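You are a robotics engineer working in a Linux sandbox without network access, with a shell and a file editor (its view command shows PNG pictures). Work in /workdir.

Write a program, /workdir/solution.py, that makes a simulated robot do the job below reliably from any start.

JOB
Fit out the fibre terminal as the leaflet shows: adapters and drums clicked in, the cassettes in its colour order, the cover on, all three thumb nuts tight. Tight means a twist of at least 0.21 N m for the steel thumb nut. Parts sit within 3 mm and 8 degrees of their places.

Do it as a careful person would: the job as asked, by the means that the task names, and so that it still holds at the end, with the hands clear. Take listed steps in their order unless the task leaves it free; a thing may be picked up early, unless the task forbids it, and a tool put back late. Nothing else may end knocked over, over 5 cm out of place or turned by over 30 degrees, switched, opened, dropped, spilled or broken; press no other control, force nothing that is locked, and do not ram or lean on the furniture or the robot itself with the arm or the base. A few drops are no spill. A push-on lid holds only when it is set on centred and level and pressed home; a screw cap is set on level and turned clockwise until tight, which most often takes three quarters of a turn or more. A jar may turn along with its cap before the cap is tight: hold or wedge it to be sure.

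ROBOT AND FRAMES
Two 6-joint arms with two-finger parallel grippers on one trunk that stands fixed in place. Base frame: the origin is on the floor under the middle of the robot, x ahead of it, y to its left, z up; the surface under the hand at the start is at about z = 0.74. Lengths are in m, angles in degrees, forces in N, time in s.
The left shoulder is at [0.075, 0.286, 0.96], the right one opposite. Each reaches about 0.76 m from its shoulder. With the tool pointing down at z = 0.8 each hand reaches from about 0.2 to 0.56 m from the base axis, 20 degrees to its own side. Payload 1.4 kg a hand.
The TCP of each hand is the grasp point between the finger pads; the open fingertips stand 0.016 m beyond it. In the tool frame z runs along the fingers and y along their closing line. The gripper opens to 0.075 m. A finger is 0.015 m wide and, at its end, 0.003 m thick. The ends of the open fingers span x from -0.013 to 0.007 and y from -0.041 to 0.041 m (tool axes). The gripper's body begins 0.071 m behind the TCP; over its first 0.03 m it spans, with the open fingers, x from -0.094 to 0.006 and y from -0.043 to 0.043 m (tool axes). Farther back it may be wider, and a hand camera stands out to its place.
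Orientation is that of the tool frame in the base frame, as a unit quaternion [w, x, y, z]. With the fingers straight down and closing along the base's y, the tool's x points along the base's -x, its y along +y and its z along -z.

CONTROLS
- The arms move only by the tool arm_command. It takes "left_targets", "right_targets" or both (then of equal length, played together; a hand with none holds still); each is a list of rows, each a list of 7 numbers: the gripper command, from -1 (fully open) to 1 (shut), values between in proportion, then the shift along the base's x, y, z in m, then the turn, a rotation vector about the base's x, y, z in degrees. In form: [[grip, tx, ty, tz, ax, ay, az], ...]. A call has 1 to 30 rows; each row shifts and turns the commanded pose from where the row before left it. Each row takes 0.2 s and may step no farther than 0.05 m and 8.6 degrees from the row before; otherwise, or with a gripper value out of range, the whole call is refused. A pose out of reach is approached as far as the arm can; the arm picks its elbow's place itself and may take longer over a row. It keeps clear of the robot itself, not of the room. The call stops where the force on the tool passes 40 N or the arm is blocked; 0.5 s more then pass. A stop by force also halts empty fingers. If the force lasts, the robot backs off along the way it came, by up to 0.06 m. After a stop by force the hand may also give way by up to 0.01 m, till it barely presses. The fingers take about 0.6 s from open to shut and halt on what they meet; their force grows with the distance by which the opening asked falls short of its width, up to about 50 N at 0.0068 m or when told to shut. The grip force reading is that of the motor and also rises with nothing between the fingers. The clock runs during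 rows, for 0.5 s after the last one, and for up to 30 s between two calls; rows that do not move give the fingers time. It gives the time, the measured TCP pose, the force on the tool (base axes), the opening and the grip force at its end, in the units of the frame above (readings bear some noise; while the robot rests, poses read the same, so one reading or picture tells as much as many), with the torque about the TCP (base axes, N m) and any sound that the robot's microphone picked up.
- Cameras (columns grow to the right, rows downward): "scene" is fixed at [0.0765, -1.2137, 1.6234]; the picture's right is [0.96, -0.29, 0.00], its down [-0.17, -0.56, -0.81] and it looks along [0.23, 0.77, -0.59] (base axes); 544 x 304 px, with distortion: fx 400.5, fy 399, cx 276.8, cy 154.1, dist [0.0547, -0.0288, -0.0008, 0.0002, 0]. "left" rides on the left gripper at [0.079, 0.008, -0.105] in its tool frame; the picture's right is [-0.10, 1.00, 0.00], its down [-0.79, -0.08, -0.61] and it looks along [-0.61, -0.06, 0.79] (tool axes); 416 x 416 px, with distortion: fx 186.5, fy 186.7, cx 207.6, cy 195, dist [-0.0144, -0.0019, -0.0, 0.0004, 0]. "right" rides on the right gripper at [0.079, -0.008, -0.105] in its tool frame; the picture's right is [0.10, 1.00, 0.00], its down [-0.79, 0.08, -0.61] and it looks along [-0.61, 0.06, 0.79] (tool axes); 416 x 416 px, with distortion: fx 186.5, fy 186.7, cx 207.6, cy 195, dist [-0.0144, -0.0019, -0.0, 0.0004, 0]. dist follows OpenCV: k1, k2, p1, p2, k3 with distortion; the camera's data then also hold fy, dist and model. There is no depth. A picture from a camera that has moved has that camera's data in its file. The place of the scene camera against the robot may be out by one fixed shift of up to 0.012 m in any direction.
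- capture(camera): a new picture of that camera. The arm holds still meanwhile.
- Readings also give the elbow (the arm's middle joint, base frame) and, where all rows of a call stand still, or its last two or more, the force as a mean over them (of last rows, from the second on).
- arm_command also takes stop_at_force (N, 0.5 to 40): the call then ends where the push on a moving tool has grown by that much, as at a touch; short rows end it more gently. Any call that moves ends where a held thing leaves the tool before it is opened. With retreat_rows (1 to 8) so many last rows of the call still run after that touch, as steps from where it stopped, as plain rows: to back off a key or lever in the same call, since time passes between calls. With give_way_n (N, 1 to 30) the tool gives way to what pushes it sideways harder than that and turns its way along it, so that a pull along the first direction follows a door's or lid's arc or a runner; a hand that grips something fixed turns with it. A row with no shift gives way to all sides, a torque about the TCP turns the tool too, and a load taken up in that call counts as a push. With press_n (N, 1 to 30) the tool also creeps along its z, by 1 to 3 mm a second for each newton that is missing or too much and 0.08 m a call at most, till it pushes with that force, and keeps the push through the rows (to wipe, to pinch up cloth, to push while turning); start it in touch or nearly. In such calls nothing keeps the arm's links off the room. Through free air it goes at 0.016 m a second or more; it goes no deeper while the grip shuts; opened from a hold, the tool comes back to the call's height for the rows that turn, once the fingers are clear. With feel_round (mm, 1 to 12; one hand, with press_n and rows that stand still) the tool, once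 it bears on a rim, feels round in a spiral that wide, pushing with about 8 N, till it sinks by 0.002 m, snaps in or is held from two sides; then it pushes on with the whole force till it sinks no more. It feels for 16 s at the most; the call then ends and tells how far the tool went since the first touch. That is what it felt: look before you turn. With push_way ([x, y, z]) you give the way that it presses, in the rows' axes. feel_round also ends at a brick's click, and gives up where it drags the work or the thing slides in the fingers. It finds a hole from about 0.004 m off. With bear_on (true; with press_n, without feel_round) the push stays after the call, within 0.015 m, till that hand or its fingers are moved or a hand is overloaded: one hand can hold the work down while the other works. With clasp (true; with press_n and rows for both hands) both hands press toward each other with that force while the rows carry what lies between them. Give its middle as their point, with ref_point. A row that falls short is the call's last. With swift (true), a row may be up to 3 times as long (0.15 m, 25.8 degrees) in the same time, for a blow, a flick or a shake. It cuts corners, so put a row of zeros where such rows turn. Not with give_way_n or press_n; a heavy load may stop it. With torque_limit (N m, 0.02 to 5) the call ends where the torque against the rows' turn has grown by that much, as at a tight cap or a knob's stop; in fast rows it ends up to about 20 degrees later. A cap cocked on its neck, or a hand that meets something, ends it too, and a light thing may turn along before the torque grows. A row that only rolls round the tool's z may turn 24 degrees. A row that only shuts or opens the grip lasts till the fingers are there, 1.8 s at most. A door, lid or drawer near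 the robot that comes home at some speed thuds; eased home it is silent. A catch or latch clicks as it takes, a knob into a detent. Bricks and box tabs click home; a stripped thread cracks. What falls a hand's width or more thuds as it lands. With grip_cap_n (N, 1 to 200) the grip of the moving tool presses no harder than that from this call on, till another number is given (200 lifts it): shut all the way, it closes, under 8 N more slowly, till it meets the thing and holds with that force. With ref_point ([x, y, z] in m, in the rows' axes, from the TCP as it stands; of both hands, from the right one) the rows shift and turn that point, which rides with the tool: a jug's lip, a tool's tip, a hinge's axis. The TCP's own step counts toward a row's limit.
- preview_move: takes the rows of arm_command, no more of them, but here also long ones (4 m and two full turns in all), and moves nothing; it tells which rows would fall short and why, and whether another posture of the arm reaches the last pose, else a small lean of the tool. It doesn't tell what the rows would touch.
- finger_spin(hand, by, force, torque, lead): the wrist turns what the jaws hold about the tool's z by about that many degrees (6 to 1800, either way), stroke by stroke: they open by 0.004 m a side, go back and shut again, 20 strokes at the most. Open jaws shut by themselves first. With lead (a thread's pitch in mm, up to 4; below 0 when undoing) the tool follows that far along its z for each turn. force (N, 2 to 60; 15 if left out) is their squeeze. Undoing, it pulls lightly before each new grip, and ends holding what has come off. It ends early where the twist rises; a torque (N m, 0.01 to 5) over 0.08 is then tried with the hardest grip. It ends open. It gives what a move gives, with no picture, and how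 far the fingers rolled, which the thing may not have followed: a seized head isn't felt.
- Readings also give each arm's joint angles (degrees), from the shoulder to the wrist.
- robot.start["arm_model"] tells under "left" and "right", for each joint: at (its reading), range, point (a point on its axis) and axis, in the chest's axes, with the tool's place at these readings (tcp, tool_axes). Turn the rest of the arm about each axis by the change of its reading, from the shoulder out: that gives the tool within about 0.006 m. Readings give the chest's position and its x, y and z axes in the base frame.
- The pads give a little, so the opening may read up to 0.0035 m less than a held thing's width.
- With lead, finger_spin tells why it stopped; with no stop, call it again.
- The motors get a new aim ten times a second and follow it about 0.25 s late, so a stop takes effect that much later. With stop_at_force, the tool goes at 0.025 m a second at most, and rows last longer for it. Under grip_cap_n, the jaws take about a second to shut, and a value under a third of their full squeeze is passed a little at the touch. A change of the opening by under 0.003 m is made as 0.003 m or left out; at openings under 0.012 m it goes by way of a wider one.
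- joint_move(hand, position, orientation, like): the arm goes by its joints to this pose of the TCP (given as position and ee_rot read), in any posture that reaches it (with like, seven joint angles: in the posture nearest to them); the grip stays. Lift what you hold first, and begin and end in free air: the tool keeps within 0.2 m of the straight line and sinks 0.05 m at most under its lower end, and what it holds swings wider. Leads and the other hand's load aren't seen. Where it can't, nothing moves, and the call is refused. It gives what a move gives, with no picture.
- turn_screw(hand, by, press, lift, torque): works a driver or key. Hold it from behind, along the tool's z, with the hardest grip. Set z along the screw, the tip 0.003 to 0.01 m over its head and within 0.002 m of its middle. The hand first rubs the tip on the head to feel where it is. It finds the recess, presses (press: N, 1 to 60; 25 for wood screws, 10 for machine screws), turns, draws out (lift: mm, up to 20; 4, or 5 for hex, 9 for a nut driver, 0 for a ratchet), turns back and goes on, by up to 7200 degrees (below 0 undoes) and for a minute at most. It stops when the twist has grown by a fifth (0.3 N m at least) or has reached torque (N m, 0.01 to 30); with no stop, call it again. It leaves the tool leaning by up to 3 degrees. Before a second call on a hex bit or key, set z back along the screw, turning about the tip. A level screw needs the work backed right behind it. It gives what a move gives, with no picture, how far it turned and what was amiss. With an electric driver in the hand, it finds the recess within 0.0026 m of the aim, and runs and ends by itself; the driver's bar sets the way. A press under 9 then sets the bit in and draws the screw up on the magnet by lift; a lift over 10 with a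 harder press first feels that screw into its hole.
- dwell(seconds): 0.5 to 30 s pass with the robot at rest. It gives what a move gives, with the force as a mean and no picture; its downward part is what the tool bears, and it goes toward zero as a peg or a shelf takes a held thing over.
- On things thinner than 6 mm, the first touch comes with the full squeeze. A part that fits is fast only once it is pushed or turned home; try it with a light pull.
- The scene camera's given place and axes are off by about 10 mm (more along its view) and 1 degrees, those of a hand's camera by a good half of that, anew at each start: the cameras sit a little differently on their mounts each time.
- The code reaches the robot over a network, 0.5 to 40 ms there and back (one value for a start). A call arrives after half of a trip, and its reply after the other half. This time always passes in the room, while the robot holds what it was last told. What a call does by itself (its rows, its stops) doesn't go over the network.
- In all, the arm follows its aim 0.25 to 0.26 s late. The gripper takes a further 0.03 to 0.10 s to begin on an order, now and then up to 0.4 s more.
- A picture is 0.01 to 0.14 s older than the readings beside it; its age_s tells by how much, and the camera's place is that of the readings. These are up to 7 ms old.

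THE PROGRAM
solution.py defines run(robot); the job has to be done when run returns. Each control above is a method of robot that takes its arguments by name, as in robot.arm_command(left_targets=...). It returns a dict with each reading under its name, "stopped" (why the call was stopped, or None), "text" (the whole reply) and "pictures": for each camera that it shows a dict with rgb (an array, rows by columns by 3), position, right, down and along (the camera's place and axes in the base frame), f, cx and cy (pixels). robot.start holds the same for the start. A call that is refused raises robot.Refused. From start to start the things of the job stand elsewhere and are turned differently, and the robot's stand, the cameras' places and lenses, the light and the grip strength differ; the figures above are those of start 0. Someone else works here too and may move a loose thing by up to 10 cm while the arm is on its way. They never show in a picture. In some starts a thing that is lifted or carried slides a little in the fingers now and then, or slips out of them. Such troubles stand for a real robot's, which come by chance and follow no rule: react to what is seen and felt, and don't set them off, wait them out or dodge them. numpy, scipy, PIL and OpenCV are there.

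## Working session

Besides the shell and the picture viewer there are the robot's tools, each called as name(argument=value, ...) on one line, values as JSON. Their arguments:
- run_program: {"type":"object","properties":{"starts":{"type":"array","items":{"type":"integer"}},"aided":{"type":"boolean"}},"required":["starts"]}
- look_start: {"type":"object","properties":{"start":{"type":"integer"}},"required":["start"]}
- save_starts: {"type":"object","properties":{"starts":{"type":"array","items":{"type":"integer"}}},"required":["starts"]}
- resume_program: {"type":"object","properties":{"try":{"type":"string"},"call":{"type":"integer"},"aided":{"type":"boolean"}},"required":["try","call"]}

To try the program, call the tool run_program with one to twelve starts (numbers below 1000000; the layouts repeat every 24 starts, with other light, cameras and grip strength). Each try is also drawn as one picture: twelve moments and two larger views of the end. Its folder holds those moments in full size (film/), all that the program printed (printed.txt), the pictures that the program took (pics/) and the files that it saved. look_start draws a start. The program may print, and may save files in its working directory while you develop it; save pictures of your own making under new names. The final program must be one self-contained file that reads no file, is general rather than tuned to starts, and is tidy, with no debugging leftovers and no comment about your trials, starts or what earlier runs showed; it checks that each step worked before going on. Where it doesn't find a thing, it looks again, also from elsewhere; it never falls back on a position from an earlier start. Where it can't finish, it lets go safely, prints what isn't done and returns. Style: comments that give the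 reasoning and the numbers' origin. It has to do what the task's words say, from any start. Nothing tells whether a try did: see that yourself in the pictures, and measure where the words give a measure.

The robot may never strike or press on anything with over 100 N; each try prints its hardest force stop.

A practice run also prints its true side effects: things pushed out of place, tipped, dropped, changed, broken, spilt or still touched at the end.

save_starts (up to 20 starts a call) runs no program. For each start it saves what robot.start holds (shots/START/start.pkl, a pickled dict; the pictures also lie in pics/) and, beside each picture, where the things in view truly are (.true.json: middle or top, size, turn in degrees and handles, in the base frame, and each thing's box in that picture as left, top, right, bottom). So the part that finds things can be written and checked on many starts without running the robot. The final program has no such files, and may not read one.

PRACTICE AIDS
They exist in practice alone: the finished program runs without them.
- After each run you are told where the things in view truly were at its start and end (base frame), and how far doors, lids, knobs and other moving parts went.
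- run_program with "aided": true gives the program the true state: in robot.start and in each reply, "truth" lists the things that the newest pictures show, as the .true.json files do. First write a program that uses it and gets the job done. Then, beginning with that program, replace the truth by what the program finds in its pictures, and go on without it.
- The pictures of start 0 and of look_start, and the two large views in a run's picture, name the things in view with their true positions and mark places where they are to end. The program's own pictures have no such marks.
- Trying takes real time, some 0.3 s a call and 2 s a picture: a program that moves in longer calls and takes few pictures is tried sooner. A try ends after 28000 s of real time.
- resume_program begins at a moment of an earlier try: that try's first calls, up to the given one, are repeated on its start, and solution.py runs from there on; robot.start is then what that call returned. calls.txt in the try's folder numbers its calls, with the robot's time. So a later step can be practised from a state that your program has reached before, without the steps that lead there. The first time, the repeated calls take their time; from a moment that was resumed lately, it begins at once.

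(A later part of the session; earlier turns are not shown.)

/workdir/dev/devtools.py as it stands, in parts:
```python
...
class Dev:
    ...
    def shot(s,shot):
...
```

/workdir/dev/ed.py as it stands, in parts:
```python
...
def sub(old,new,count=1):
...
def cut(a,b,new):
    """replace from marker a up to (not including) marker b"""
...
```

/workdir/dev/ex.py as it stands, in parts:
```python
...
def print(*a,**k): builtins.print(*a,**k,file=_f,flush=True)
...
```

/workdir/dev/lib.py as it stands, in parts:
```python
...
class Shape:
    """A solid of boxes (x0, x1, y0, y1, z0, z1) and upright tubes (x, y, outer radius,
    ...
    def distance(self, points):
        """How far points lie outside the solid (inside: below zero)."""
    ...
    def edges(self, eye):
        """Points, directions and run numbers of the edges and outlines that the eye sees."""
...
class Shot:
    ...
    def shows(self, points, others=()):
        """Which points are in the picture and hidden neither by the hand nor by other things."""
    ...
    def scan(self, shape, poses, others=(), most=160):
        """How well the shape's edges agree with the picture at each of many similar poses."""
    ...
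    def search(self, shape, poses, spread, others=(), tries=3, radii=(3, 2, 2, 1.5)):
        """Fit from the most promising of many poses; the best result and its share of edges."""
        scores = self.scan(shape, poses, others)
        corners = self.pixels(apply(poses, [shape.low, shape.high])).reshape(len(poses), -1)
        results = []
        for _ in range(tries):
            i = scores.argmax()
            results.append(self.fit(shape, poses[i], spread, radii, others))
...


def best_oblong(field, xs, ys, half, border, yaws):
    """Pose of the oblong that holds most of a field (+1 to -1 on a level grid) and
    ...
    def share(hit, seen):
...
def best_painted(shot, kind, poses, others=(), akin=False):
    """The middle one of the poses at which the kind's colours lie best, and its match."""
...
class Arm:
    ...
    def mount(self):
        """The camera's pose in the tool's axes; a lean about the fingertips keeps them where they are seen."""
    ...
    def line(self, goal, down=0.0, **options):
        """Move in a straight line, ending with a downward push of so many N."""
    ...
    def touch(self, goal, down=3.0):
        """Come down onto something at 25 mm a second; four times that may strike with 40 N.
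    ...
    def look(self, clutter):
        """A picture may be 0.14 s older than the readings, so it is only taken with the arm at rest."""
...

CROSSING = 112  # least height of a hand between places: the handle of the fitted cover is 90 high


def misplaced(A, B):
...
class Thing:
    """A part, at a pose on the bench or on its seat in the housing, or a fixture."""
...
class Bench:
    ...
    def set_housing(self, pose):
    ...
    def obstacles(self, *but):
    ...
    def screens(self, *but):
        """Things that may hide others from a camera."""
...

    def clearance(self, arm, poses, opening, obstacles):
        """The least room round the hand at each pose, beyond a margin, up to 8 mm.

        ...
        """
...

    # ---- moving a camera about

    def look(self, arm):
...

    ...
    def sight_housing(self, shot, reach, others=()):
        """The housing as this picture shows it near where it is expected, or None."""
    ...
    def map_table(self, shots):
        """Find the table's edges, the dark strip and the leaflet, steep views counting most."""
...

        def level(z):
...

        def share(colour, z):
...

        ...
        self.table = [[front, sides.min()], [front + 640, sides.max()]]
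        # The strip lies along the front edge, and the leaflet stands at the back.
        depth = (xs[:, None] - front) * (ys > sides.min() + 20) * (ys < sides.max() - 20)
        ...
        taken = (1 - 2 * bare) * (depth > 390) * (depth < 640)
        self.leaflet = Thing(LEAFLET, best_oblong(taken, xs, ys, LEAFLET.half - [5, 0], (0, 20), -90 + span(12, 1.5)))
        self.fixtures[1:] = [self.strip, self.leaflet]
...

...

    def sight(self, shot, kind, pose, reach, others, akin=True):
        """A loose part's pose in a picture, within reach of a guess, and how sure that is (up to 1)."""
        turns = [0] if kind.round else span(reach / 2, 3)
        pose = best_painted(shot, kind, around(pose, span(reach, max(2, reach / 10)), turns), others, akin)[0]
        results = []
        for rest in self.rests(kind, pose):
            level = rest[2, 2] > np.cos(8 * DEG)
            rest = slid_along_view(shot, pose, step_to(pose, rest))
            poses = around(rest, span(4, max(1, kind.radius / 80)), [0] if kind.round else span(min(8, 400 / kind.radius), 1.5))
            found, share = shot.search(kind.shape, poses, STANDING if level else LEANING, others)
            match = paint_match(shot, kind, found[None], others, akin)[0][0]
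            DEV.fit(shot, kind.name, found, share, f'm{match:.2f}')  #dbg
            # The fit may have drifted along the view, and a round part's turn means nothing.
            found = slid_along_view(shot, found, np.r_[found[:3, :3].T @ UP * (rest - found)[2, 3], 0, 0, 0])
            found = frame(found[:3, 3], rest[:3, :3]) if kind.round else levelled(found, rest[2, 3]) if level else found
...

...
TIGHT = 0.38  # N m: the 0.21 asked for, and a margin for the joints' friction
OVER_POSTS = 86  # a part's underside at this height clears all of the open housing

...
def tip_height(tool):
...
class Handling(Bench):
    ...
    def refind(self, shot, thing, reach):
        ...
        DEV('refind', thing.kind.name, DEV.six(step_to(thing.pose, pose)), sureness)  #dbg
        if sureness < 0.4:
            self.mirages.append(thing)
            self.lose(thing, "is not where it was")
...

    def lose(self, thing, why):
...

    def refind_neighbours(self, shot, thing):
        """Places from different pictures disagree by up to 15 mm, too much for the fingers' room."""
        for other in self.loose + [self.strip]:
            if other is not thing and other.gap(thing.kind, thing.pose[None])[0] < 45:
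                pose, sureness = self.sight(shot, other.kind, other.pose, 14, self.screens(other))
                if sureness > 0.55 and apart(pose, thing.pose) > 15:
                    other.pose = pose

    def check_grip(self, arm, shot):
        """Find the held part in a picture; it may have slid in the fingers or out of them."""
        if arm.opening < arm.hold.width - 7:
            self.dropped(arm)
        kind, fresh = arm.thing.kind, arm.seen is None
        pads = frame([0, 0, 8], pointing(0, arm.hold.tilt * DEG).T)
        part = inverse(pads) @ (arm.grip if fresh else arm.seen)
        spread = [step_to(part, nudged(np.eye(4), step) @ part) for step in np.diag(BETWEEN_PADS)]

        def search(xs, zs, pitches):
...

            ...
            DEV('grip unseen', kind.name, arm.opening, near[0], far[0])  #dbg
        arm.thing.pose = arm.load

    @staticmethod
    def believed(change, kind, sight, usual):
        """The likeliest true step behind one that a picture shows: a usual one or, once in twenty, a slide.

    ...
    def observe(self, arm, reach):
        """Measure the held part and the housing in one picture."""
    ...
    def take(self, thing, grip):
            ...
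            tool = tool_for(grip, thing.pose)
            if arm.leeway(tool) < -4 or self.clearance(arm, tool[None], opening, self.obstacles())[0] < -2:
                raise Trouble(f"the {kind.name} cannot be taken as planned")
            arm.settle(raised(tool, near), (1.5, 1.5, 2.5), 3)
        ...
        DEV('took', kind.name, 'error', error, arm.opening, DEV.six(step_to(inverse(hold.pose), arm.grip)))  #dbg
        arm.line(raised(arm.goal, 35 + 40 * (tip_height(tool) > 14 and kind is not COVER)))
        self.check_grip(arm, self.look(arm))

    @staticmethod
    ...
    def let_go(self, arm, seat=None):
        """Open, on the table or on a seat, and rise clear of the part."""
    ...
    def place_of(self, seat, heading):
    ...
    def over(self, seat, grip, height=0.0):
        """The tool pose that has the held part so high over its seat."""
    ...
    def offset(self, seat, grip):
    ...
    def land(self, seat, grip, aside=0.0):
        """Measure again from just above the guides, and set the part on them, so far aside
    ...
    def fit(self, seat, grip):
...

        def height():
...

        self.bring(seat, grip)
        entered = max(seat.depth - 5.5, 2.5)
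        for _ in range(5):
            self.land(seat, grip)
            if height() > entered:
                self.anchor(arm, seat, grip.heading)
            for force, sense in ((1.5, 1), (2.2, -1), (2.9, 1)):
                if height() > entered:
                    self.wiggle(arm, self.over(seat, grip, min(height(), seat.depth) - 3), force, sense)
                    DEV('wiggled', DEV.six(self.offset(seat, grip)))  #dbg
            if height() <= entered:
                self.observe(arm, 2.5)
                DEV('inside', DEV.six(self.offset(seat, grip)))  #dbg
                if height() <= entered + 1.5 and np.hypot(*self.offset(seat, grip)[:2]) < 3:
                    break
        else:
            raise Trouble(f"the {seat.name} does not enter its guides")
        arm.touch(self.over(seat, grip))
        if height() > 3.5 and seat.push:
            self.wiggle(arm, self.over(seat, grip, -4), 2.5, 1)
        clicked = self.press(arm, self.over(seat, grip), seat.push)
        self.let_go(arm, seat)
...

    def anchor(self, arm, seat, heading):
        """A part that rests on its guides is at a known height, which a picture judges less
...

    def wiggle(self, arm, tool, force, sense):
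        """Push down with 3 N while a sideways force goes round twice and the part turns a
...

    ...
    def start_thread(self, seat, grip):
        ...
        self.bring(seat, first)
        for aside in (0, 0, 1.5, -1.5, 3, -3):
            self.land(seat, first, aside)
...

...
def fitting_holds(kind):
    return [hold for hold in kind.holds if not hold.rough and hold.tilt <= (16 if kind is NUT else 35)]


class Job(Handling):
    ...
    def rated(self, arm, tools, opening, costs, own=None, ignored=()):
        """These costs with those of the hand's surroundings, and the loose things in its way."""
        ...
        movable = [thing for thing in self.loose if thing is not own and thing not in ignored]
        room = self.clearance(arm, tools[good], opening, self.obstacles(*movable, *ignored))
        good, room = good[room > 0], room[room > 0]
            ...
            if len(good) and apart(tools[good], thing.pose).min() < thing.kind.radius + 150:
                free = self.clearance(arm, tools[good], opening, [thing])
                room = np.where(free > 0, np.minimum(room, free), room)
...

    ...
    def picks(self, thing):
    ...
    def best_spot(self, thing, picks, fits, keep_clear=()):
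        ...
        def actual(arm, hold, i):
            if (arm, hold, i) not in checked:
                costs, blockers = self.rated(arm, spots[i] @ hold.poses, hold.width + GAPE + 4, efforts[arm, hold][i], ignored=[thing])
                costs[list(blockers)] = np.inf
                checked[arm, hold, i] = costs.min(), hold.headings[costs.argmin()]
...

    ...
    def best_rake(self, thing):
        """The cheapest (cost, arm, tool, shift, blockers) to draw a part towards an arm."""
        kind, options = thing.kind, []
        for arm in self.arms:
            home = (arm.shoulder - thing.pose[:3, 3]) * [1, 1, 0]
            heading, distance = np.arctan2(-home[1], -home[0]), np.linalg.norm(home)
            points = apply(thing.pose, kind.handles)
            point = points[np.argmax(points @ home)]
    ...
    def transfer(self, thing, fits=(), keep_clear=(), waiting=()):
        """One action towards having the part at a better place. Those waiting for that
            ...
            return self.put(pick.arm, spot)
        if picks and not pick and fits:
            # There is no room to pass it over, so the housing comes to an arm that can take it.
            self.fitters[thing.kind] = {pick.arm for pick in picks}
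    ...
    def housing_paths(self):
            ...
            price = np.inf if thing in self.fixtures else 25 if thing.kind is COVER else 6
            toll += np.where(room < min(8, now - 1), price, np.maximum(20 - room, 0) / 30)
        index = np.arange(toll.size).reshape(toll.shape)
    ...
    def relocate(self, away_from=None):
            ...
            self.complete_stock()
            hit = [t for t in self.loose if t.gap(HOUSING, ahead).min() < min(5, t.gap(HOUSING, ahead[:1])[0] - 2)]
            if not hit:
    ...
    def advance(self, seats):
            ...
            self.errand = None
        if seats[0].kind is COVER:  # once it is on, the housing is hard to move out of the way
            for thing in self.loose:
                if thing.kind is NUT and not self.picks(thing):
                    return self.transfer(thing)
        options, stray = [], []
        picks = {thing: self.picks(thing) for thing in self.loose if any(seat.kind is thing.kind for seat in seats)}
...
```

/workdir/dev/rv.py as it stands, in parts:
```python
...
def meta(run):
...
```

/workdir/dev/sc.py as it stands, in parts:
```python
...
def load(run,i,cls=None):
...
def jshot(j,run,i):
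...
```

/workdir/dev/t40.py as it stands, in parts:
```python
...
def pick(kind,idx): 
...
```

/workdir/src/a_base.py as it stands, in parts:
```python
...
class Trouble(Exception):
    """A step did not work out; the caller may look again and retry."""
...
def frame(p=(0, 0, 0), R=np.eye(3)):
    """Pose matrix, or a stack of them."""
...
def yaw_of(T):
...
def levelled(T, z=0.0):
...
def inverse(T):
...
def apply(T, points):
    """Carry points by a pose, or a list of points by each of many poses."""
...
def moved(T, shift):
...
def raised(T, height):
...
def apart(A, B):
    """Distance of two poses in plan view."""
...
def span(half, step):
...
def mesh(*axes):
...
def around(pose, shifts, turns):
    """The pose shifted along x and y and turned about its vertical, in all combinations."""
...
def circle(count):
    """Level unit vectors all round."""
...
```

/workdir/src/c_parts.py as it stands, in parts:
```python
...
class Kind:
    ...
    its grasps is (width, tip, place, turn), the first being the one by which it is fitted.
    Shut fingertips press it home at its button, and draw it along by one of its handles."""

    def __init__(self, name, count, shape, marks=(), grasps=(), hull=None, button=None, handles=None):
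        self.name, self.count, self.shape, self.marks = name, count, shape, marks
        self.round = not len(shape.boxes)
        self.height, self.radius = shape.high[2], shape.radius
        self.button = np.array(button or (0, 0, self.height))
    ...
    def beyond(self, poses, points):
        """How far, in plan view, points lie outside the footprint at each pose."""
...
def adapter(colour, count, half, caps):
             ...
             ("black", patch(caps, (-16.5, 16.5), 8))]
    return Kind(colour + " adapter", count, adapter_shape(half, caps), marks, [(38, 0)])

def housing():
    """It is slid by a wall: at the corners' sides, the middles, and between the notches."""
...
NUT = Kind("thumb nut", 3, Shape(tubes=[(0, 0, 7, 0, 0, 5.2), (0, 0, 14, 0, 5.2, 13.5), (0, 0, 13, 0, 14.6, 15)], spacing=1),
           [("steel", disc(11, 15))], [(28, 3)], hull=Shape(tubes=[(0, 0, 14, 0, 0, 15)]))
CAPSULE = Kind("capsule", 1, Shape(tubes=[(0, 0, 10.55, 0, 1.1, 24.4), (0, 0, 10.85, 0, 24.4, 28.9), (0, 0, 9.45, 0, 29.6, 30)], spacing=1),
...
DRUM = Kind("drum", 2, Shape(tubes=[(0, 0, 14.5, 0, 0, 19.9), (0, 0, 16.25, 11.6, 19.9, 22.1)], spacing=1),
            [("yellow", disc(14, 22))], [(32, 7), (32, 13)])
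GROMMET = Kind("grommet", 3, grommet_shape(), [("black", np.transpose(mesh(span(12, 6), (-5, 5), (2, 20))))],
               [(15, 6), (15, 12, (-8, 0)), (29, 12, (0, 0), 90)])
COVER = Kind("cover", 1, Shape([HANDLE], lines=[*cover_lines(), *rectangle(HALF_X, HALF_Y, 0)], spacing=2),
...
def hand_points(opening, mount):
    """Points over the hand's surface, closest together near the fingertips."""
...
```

```bash
cd /workdir/dev
cat > /tmp/e.py <<'EOF'
from ed import *
# ---- strip
cut("        # The strip lies along the front edge, and the leaflet stands at the back.","        self.leaflet = Thing(LEAFLET",
'''        # The strip lies along the front edge, and the leaflet stands at the back. Unlike
        # the black parts, the strip is narrow; and nowhere along it does the table show.
        depth = (xs[:, None] - front) * (ys > sides.min() + 20) * (ys < sides.max() - 20)
        depth = depth * (HOUSING.beyond(self.housing.pose, level(0)) > 15)
        flanks = np.roll(bare, 6, 0) * np.roll(bare, -6, 0)
        narrow = share("black", STRIP.height) * (0.3 + flanks) + 0.5 * share("green", 17) - 1.5 * bare
        narrow = np.where((depth > 30) & (depth < 130), narrow, -1)
        self.strip = Thing(STRIP, best_oblong(narrow, xs, ys, STRIP.half - [0, 2], (6, 12), 90 + span(4, 1)))
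        taken = (1 - 2 * bare) * (depth > 390) * (depth < 640)
''')
# ---- free space for a pick
cut("    def clearance(self, arm, poses, opening, obstacles):","    # ---- moving a camera about",
'''    def clearance(self, arm, poses, opening, obstacles, own=None):
        """The least room round the hand at each pose, beyond a margin, up to 8 mm.

        The margin is 1.5 mm at the fingertips and grows by 0.04 of the distance
        from them, for a tool that leans two degrees more than it should. If the hand comes
        for a part of its own, nothing else may be between the jaws or hide it from the camera.
        """
        points = hand_points(opening, arm.mount)
        solid = len(points)
        if own:
            jaws = np.transpose(mesh((-5, 5), span(opening / 2, 4), [10]))
            points = np.vstack([points, jaws, np.linspace((0, 0, -8), arm.mount[:3, 3], 16)])
        margin = 1.5 + 0.04 * np.linalg.norm(points - TIP[:3, 3], axis=1)
        world = apply(poses, points)
        room = np.where(points[:, 2] < 0, world[..., 2], np.inf)
        for thing in obstacles:
            hull = thing.kind.hull
            if len(poses) and apart(poses, thing.pose).min() < hull.radius + 200:
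                local = apply(inverse(thing.pose), world)
                near = ((local > hull.low - 15) & (local < hull.high + 15)).all(-1)
                near[:, solid:] &= thing is not own
                room[near] = np.minimum(room[near], hull.distance(local[near]))
        return np.minimum((room - margin).min(1), 8)

''')
sub("self.obstacles(*movable, *ignored))","self.obstacles(*movable, *ignored), own)")
sub("free = self.clearance(arm, tools[good], opening, [thing])","free = self.clearance(arm, tools[good], opening, [thing], own)")
sub("""                costs, blockers = self.rated(arm, spots[i] @ hold.poses, hold.width + GAPE + 4, efforts[arm, hold][i], ignored=[thing])
""","""                tools, opening = spots[i] @ hold.poses, hold.width + GAPE + 4
                costs, blockers = self.rated(arm, tools, opening, efforts[arm, hold][i], thing, [thing])
""")
# ---- sighting
cut("    def sight(self, shot, kind, pose, reach, others, akin=True):","        results = []\n        for rest in self.rests",
'''    def sight(self, shot, kind, pose, reach, others, akin=True):
        """A loose part's pose in a picture, within reach of a guess, and how sure that is (up to 1).

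        It is sought by its colours and, as glare may bleach them, then by its edges.
        """
        poses = around(pose, span(reach, max(2, reach / 10)), [0] if kind.round else span(reach / 2, 3))
        found = self.sight_at(shot, kind, best_painted(shot, kind, poses, others, akin)[0], others, akin)
        if found[1] < SURE and reach > 5:
            pose = poses[shot.scan(kind.shape, poses, others).argmax()]
            found = max(found, self.sight_at(shot, kind, pose, others, akin), key=lambda result: result[1])
        return found

    def sight_at(self, shot, kind, pose, others, akin):
''')
sub("""is 90 high
""","""is 90 high
SURE = 0.57  # true sightings of a part from close by score over 0.6, chance fits under 0.55
""")
sub("        if sureness < 0.4:\n","        if sureness < SURE:\n")
cut("    def refind_neighbours(self, shot, thing):","    def check_grip(",
'''    def refind_neighbours(self, shot, thing):
        """Places from different pictures disagree by up to 15 mm, too much for the fingers' room."""
        for other in self.loose + [self.strip]:
            if other is not thing and other.gap(thing.kind, thing.pose[None])[0] < 45:
                pose, sureness = self.sight(shot, other.kind, other.pose, 14, self.screens(other))
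                if sureness > SURE and apart(pose, thing.pose) > 15:
                    other.pose = pose
        if self.housing.gap(thing.kind, thing.pose[None])[0] < 45:
            pose = self.sight_housing(shot, 15)
            self.set_housing(self.housing.pose if pose is None else levelled(pose))

''')
# ---- take
sub("self.clearance(arm, tool[None], opening, self.obstacles())[0] < -2:\n                raise Trouble(f\"the {kind.name} cannot be taken",
    "self.clearance(arm, tool[None], opening, self.obstacles(), thing)[0] < -2:\n                raise Trouble(f\"the {kind.name} cannot be taken")
sub("""        arm.line(raised(arm.goal, 35 + 40 * (tip_height(tool) > 14 and kind is not COVER)))
        self.check_grip(arm, self.look(arm))
""","""        self.lift(arm)
        if not self.check_grip(arm, self.look(arm)):
            raise Trouble(f"the {kind.name} does not sit well in the fingers")

    def lift(self, arm):
        \"\"\"Raise a part by 35 mm. The soft arm trails by up to 10; with the housing in tow, by 25.\"\"\"
        start = arm.goal
        with contextlib.suppress(Stopped):
            arm.line(raised(start, 35))
        DEV('lifted', arm.thing.kind.name, arm.tool[2, 3] - start[2, 3])  #dbg
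        if arm.tool[2, 3] - start[2, 3] < 17:
            thing, self.housing_in_doubt = arm.thing, True
            arm.touch(start, 0)
            self.let_go(arm)
            self.mirages.append(thing)
            self.lose(thing, "does not come free")
""")
# ---- check_grip
sub('''        """Find the held part in a picture; it may have slid in the fingers or out of them."""
''','''        """Whether a picture shows the held part; it may have slid in the fingers or out of them."""
''')
sub("""        kind, fresh = arm.thing.kind, arm.seen is None
""","""        kind, fresh = arm.thing.kind, arm.seen is None
        in_view = shot.shows(apply(arm.load, kind.corners / 2 + kind.height / 4 * UP), self.screens())
        if not fresh and in_view.sum() < 0.7 * shot.shows(apply(arm.load, kind.corners / 2 + kind.height / 4 * UP)).sum():
            return False
""")
sub("""        arm.thing.pose = arm.load

    @staticmethod
    def believed""","""        arm.thing.pose = arm.load
        return merit > 0.35

    @staticmethod
    def believed""")
# ---- fit
cut("        entered = max(seat.depth - 5.5, 2.5)","        arm.touch(self.over(seat, grip))\n",
'''        entered = max(seat.depth - 5.5, 2.5)
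        for aside in ASIDES:
            self.land(seat, grip, aside)
            for force, sense in ((1.5, 1), (2.2, -1), (2.9, 1)):
                if height() > entered:
                    tool = self.over(seat, grip, min(height(), seat.depth) - 3) @ frame([aside, 0, 0])
                    self.wiggle(arm, tool, force, sense)
                    DEV('wiggled', DEV.six(self.offset(seat, grip)))  #dbg
            if height() <= entered:
                # So far down, a part is either in its guides or 9 mm or more beside them.
                self.observe(arm, 2.5)
                DEV('inside', DEV.six(self.offset(seat, grip)))  #dbg
                if height() <= entered + 1.5 and np.hypot(*self.offset(seat, grip)[:2]) < 6.5:
                    break
        else:
            raise Trouble(f"the {seat.name} does not enter its guides")
        # The guides now tell the part's place better than any picture.
        middle = apply(self.place_of(seat, grip.heading), height() * UP)
        arm.grip = inverse(arm.tool) @ frame(middle, arm.load[:3, :3])
''')
cut("    def anchor(self, arm, seat, heading):","    def wiggle(","")
sub("for aside in (0, 0, 1.5, -1.5, 3, -3):","for aside in ASIDES:")
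sub("OVER_POSTS = 86 ","ASIDES = (0, 0, 1.5, -1.5, 3, -3)  # of one landing after another\nOVER_POSTS = 86 ")
# ---- tilts for fitting
sub("""    Shut fingertips press it home at its button, and draw it along by one of its handles.\"\"\"

    def __init__(self, name, count, shape, marks=(), grasps=(), hull=None, button=None, handles=None):
        self.name, self.count, self.shape, self.marks = name, count, shape, marks
""","""    Shut fingertips press it home at its button, and draw it along by one of its handles.
    The more the hand is tilted, the flatter the camera's view; tight fits bear less of that.\"\"\"

    def __init__(self, name, count, shape, marks=(), grasps=(), hull=None, button=None, handles=None, steepest=35):
        self.name, self.count, self.shape, self.marks, self.steepest = name, count, shape, marks, steepest
""")
sub("marks, [(38, 0)])","marks,\n                [(38, 0), (2 * half + 9.4, 0, (0, 0), 90)], steepest=28)")
sub("hull=Shape(tubes=[(0, 0, 14, 0, 0, 15)]))","hull=Shape(tubes=[(0, 0, 14, 0, 0, 15)]), steepest=16)")
sub("[(32, 7), (32, 13)])","[(32, 12)], steepest=22)")
sub("(29, 12, (0, 0), 90)])","(29, 12, (0, 0), 90)], steepest=28)")
sub("hold.tilt <= (16 if kind is NUT else 35)]","hold.tilt <= kind.steepest]")
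# ---- planner
sub("""        if picks and not pick and fits:
""","""        if picks and not pick and fits and not {pick.arm for pick in picks} & {fit.arm for fit in fits}:
""")
sub("""        kind, options = thing.kind, []
        for arm in self.arms:
            home""","""        kind, options = thing.kind, []
        # A part that is higher than it is wide may tip, so it is only raked when it is far off.
        far = min(apart(thing.pose, frame(arm.shoulder)) for arm in self.arms) > 560
        for arm in self.arms if far or kind.height < 2 * kind.half.min() else ():
            home""")
sub("toll += np.where(room < min(8, now - 1), price, np.maximum(20 - room, 0) / 30)",
    "toll += np.where(room < min(8 if thing in self.fixtures else 18, now - 1), price, np.maximum(30 - room, 0) / 30)")
sub("t.gap(HOUSING, ahead).min() < min(5, t.gap(HOUSING, ahead[:1])[0] - 2)]","t.gap(HOUSING, ahead).min() < min(14, t.gap(HOUSING, ahead[:1])[0] - 2)]")
sub("""        if seats[0].kind is COVER:  # once it is on, the housing is hard to move out of the way
            for thing in self.loose:
                if thing.kind is NUT and not self.picks(thing):
                    return self.transfer(thing)
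""","""        if seats[0].kind is COVER:  # once it is on, the housing is twice as high and hard to move
            margin = [Thing(HOUSING, moved(self.housing.pose, 35 * way)) for way in circle(4)]
            for thing in (thing for thing in self.loose if thing.kind is NUT):
                if self.housing.gap(NUT, thing.pose[None])[0] < 35 or not self.picks(thing):
                    return self.transfer(thing, keep_clear=margin)
""")
EOF
PYTHONPATH=. python /tmp/e.py; ../build; cat > t51.py <<'EOF'
from sc import *
import glob,os
DEV.f=io.StringIO()
for run in sorted(os.path.basename(d) for r in('022','020','019','018') for d in glob.glob(f'/workdir/runs/{r}_*')):
    try: M=meta(run)[0]
    except Exception: continue
    if len(M)<29 or 'scene' not in M[28] or not M[28]['scene'] or not M[28]['scene']['table']: continue
    j=load(run,28,Job); j.things=[]; j.fixtures=j.fixtures[:1]; old=j.strip.pose; j.map_table([jshot(j,run,i) for i in range(16,28)]); T=np.array(j.table)
    print(run[-3:],(j.strip.pose[:2,3]-[T[0,0],T[:,1].mean()]).round(),round(yaw_of(j.strip.pose)/DEG),'| was',(old[:2,3]-[T[0,0],T[:,1].mean()]).round(),end='; ')
EOF
export OMP_NUM_THREADS=1; time python t51.py
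```

```text
Traceback (most recent call last):
  File "/workdir/dev/t51.py", line 8, in <module>
    j=load(run,28,Job); j.things=[]; j.fixtures=j.fixtures[:1]; old=j.strip.pose; j.map_table([jshot(j,run,i) for i in range(16,28)]); T=np.array(j.table)
  File "/workdir/dev/sc.py", line 12, in load
    m=next((m for m in M[i::-1] if m['arm']==a.name),None); a.offsets=m['offsets']; a.lean=np.zeros(3); a.bracket=m['mount']; a.balance=m['balance']; a.table_colour=m['table']; a.q=m['q']
                                                                                                                                        ~^^^^^^^^^^^
KeyError: 'balance'

real	0m1.940s
user	0m1.679s
sys	0m0.101s
```

```bash
cd /workdir; wc -l src/*; ls dev | head -100
```

```text
   193 src/a_base.py
   104 src/b_shapes.py
   244 src/c_parts.py
   329 src/d_vision.py
   237 src/e_arm.py
   379 src/f_bench.py
   536 src/g_hands.py
   498 src/h_plan.py
  2520 total
__pycache__
ba.py
ba2.py
body.pkl
cal.pkl
cl
cm.py
col.pkl
devtools.py
drops.pkl
e1.py
e2.py
e3.py
e4.py
e5.py
e6.py
e7.py
e8.py
e9.py
ed.py
ex.py
geo.py
grips018.pkl
gs.py
gs2.py
h0.pkl
h1.pkl
h2_0.pkl
h2_1.pkl
k2.py
kin.py
lab.pkl
lg
lib.py
ls.py
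m1.out
mock.py
mounts.pkl
mv.py
o1.txt
o2.txt
pv.py
rv.py
sc.py
sm
sq
st.py
st2.py
stock_1.bak
stock_1.pkl
stock_96.bak
stock_96.pkl
stock_all.pkl
sv.py
sv007.pkl
t1.py
t10.py
t11.py
t12.py
t13.py
t14.py
t15.py
t16.py
t17.py
t18.py
t19.py
t2.py
t20.py
t21.py
t22.py
t23.py
t24.py
t25.py
t26.py
t27.py
t28.py
t29.out
t29.py
t29b.py
t3.py
t30.py
t31.py
t32.py
t33.py
t34.py
t35.py
t36.py
t37.py
t38.py
t39.py
t4.py
t40.py
t41.py
t42.py
t43.py
t44.py
t45.py
t46.py
t47.py
t48.py
```

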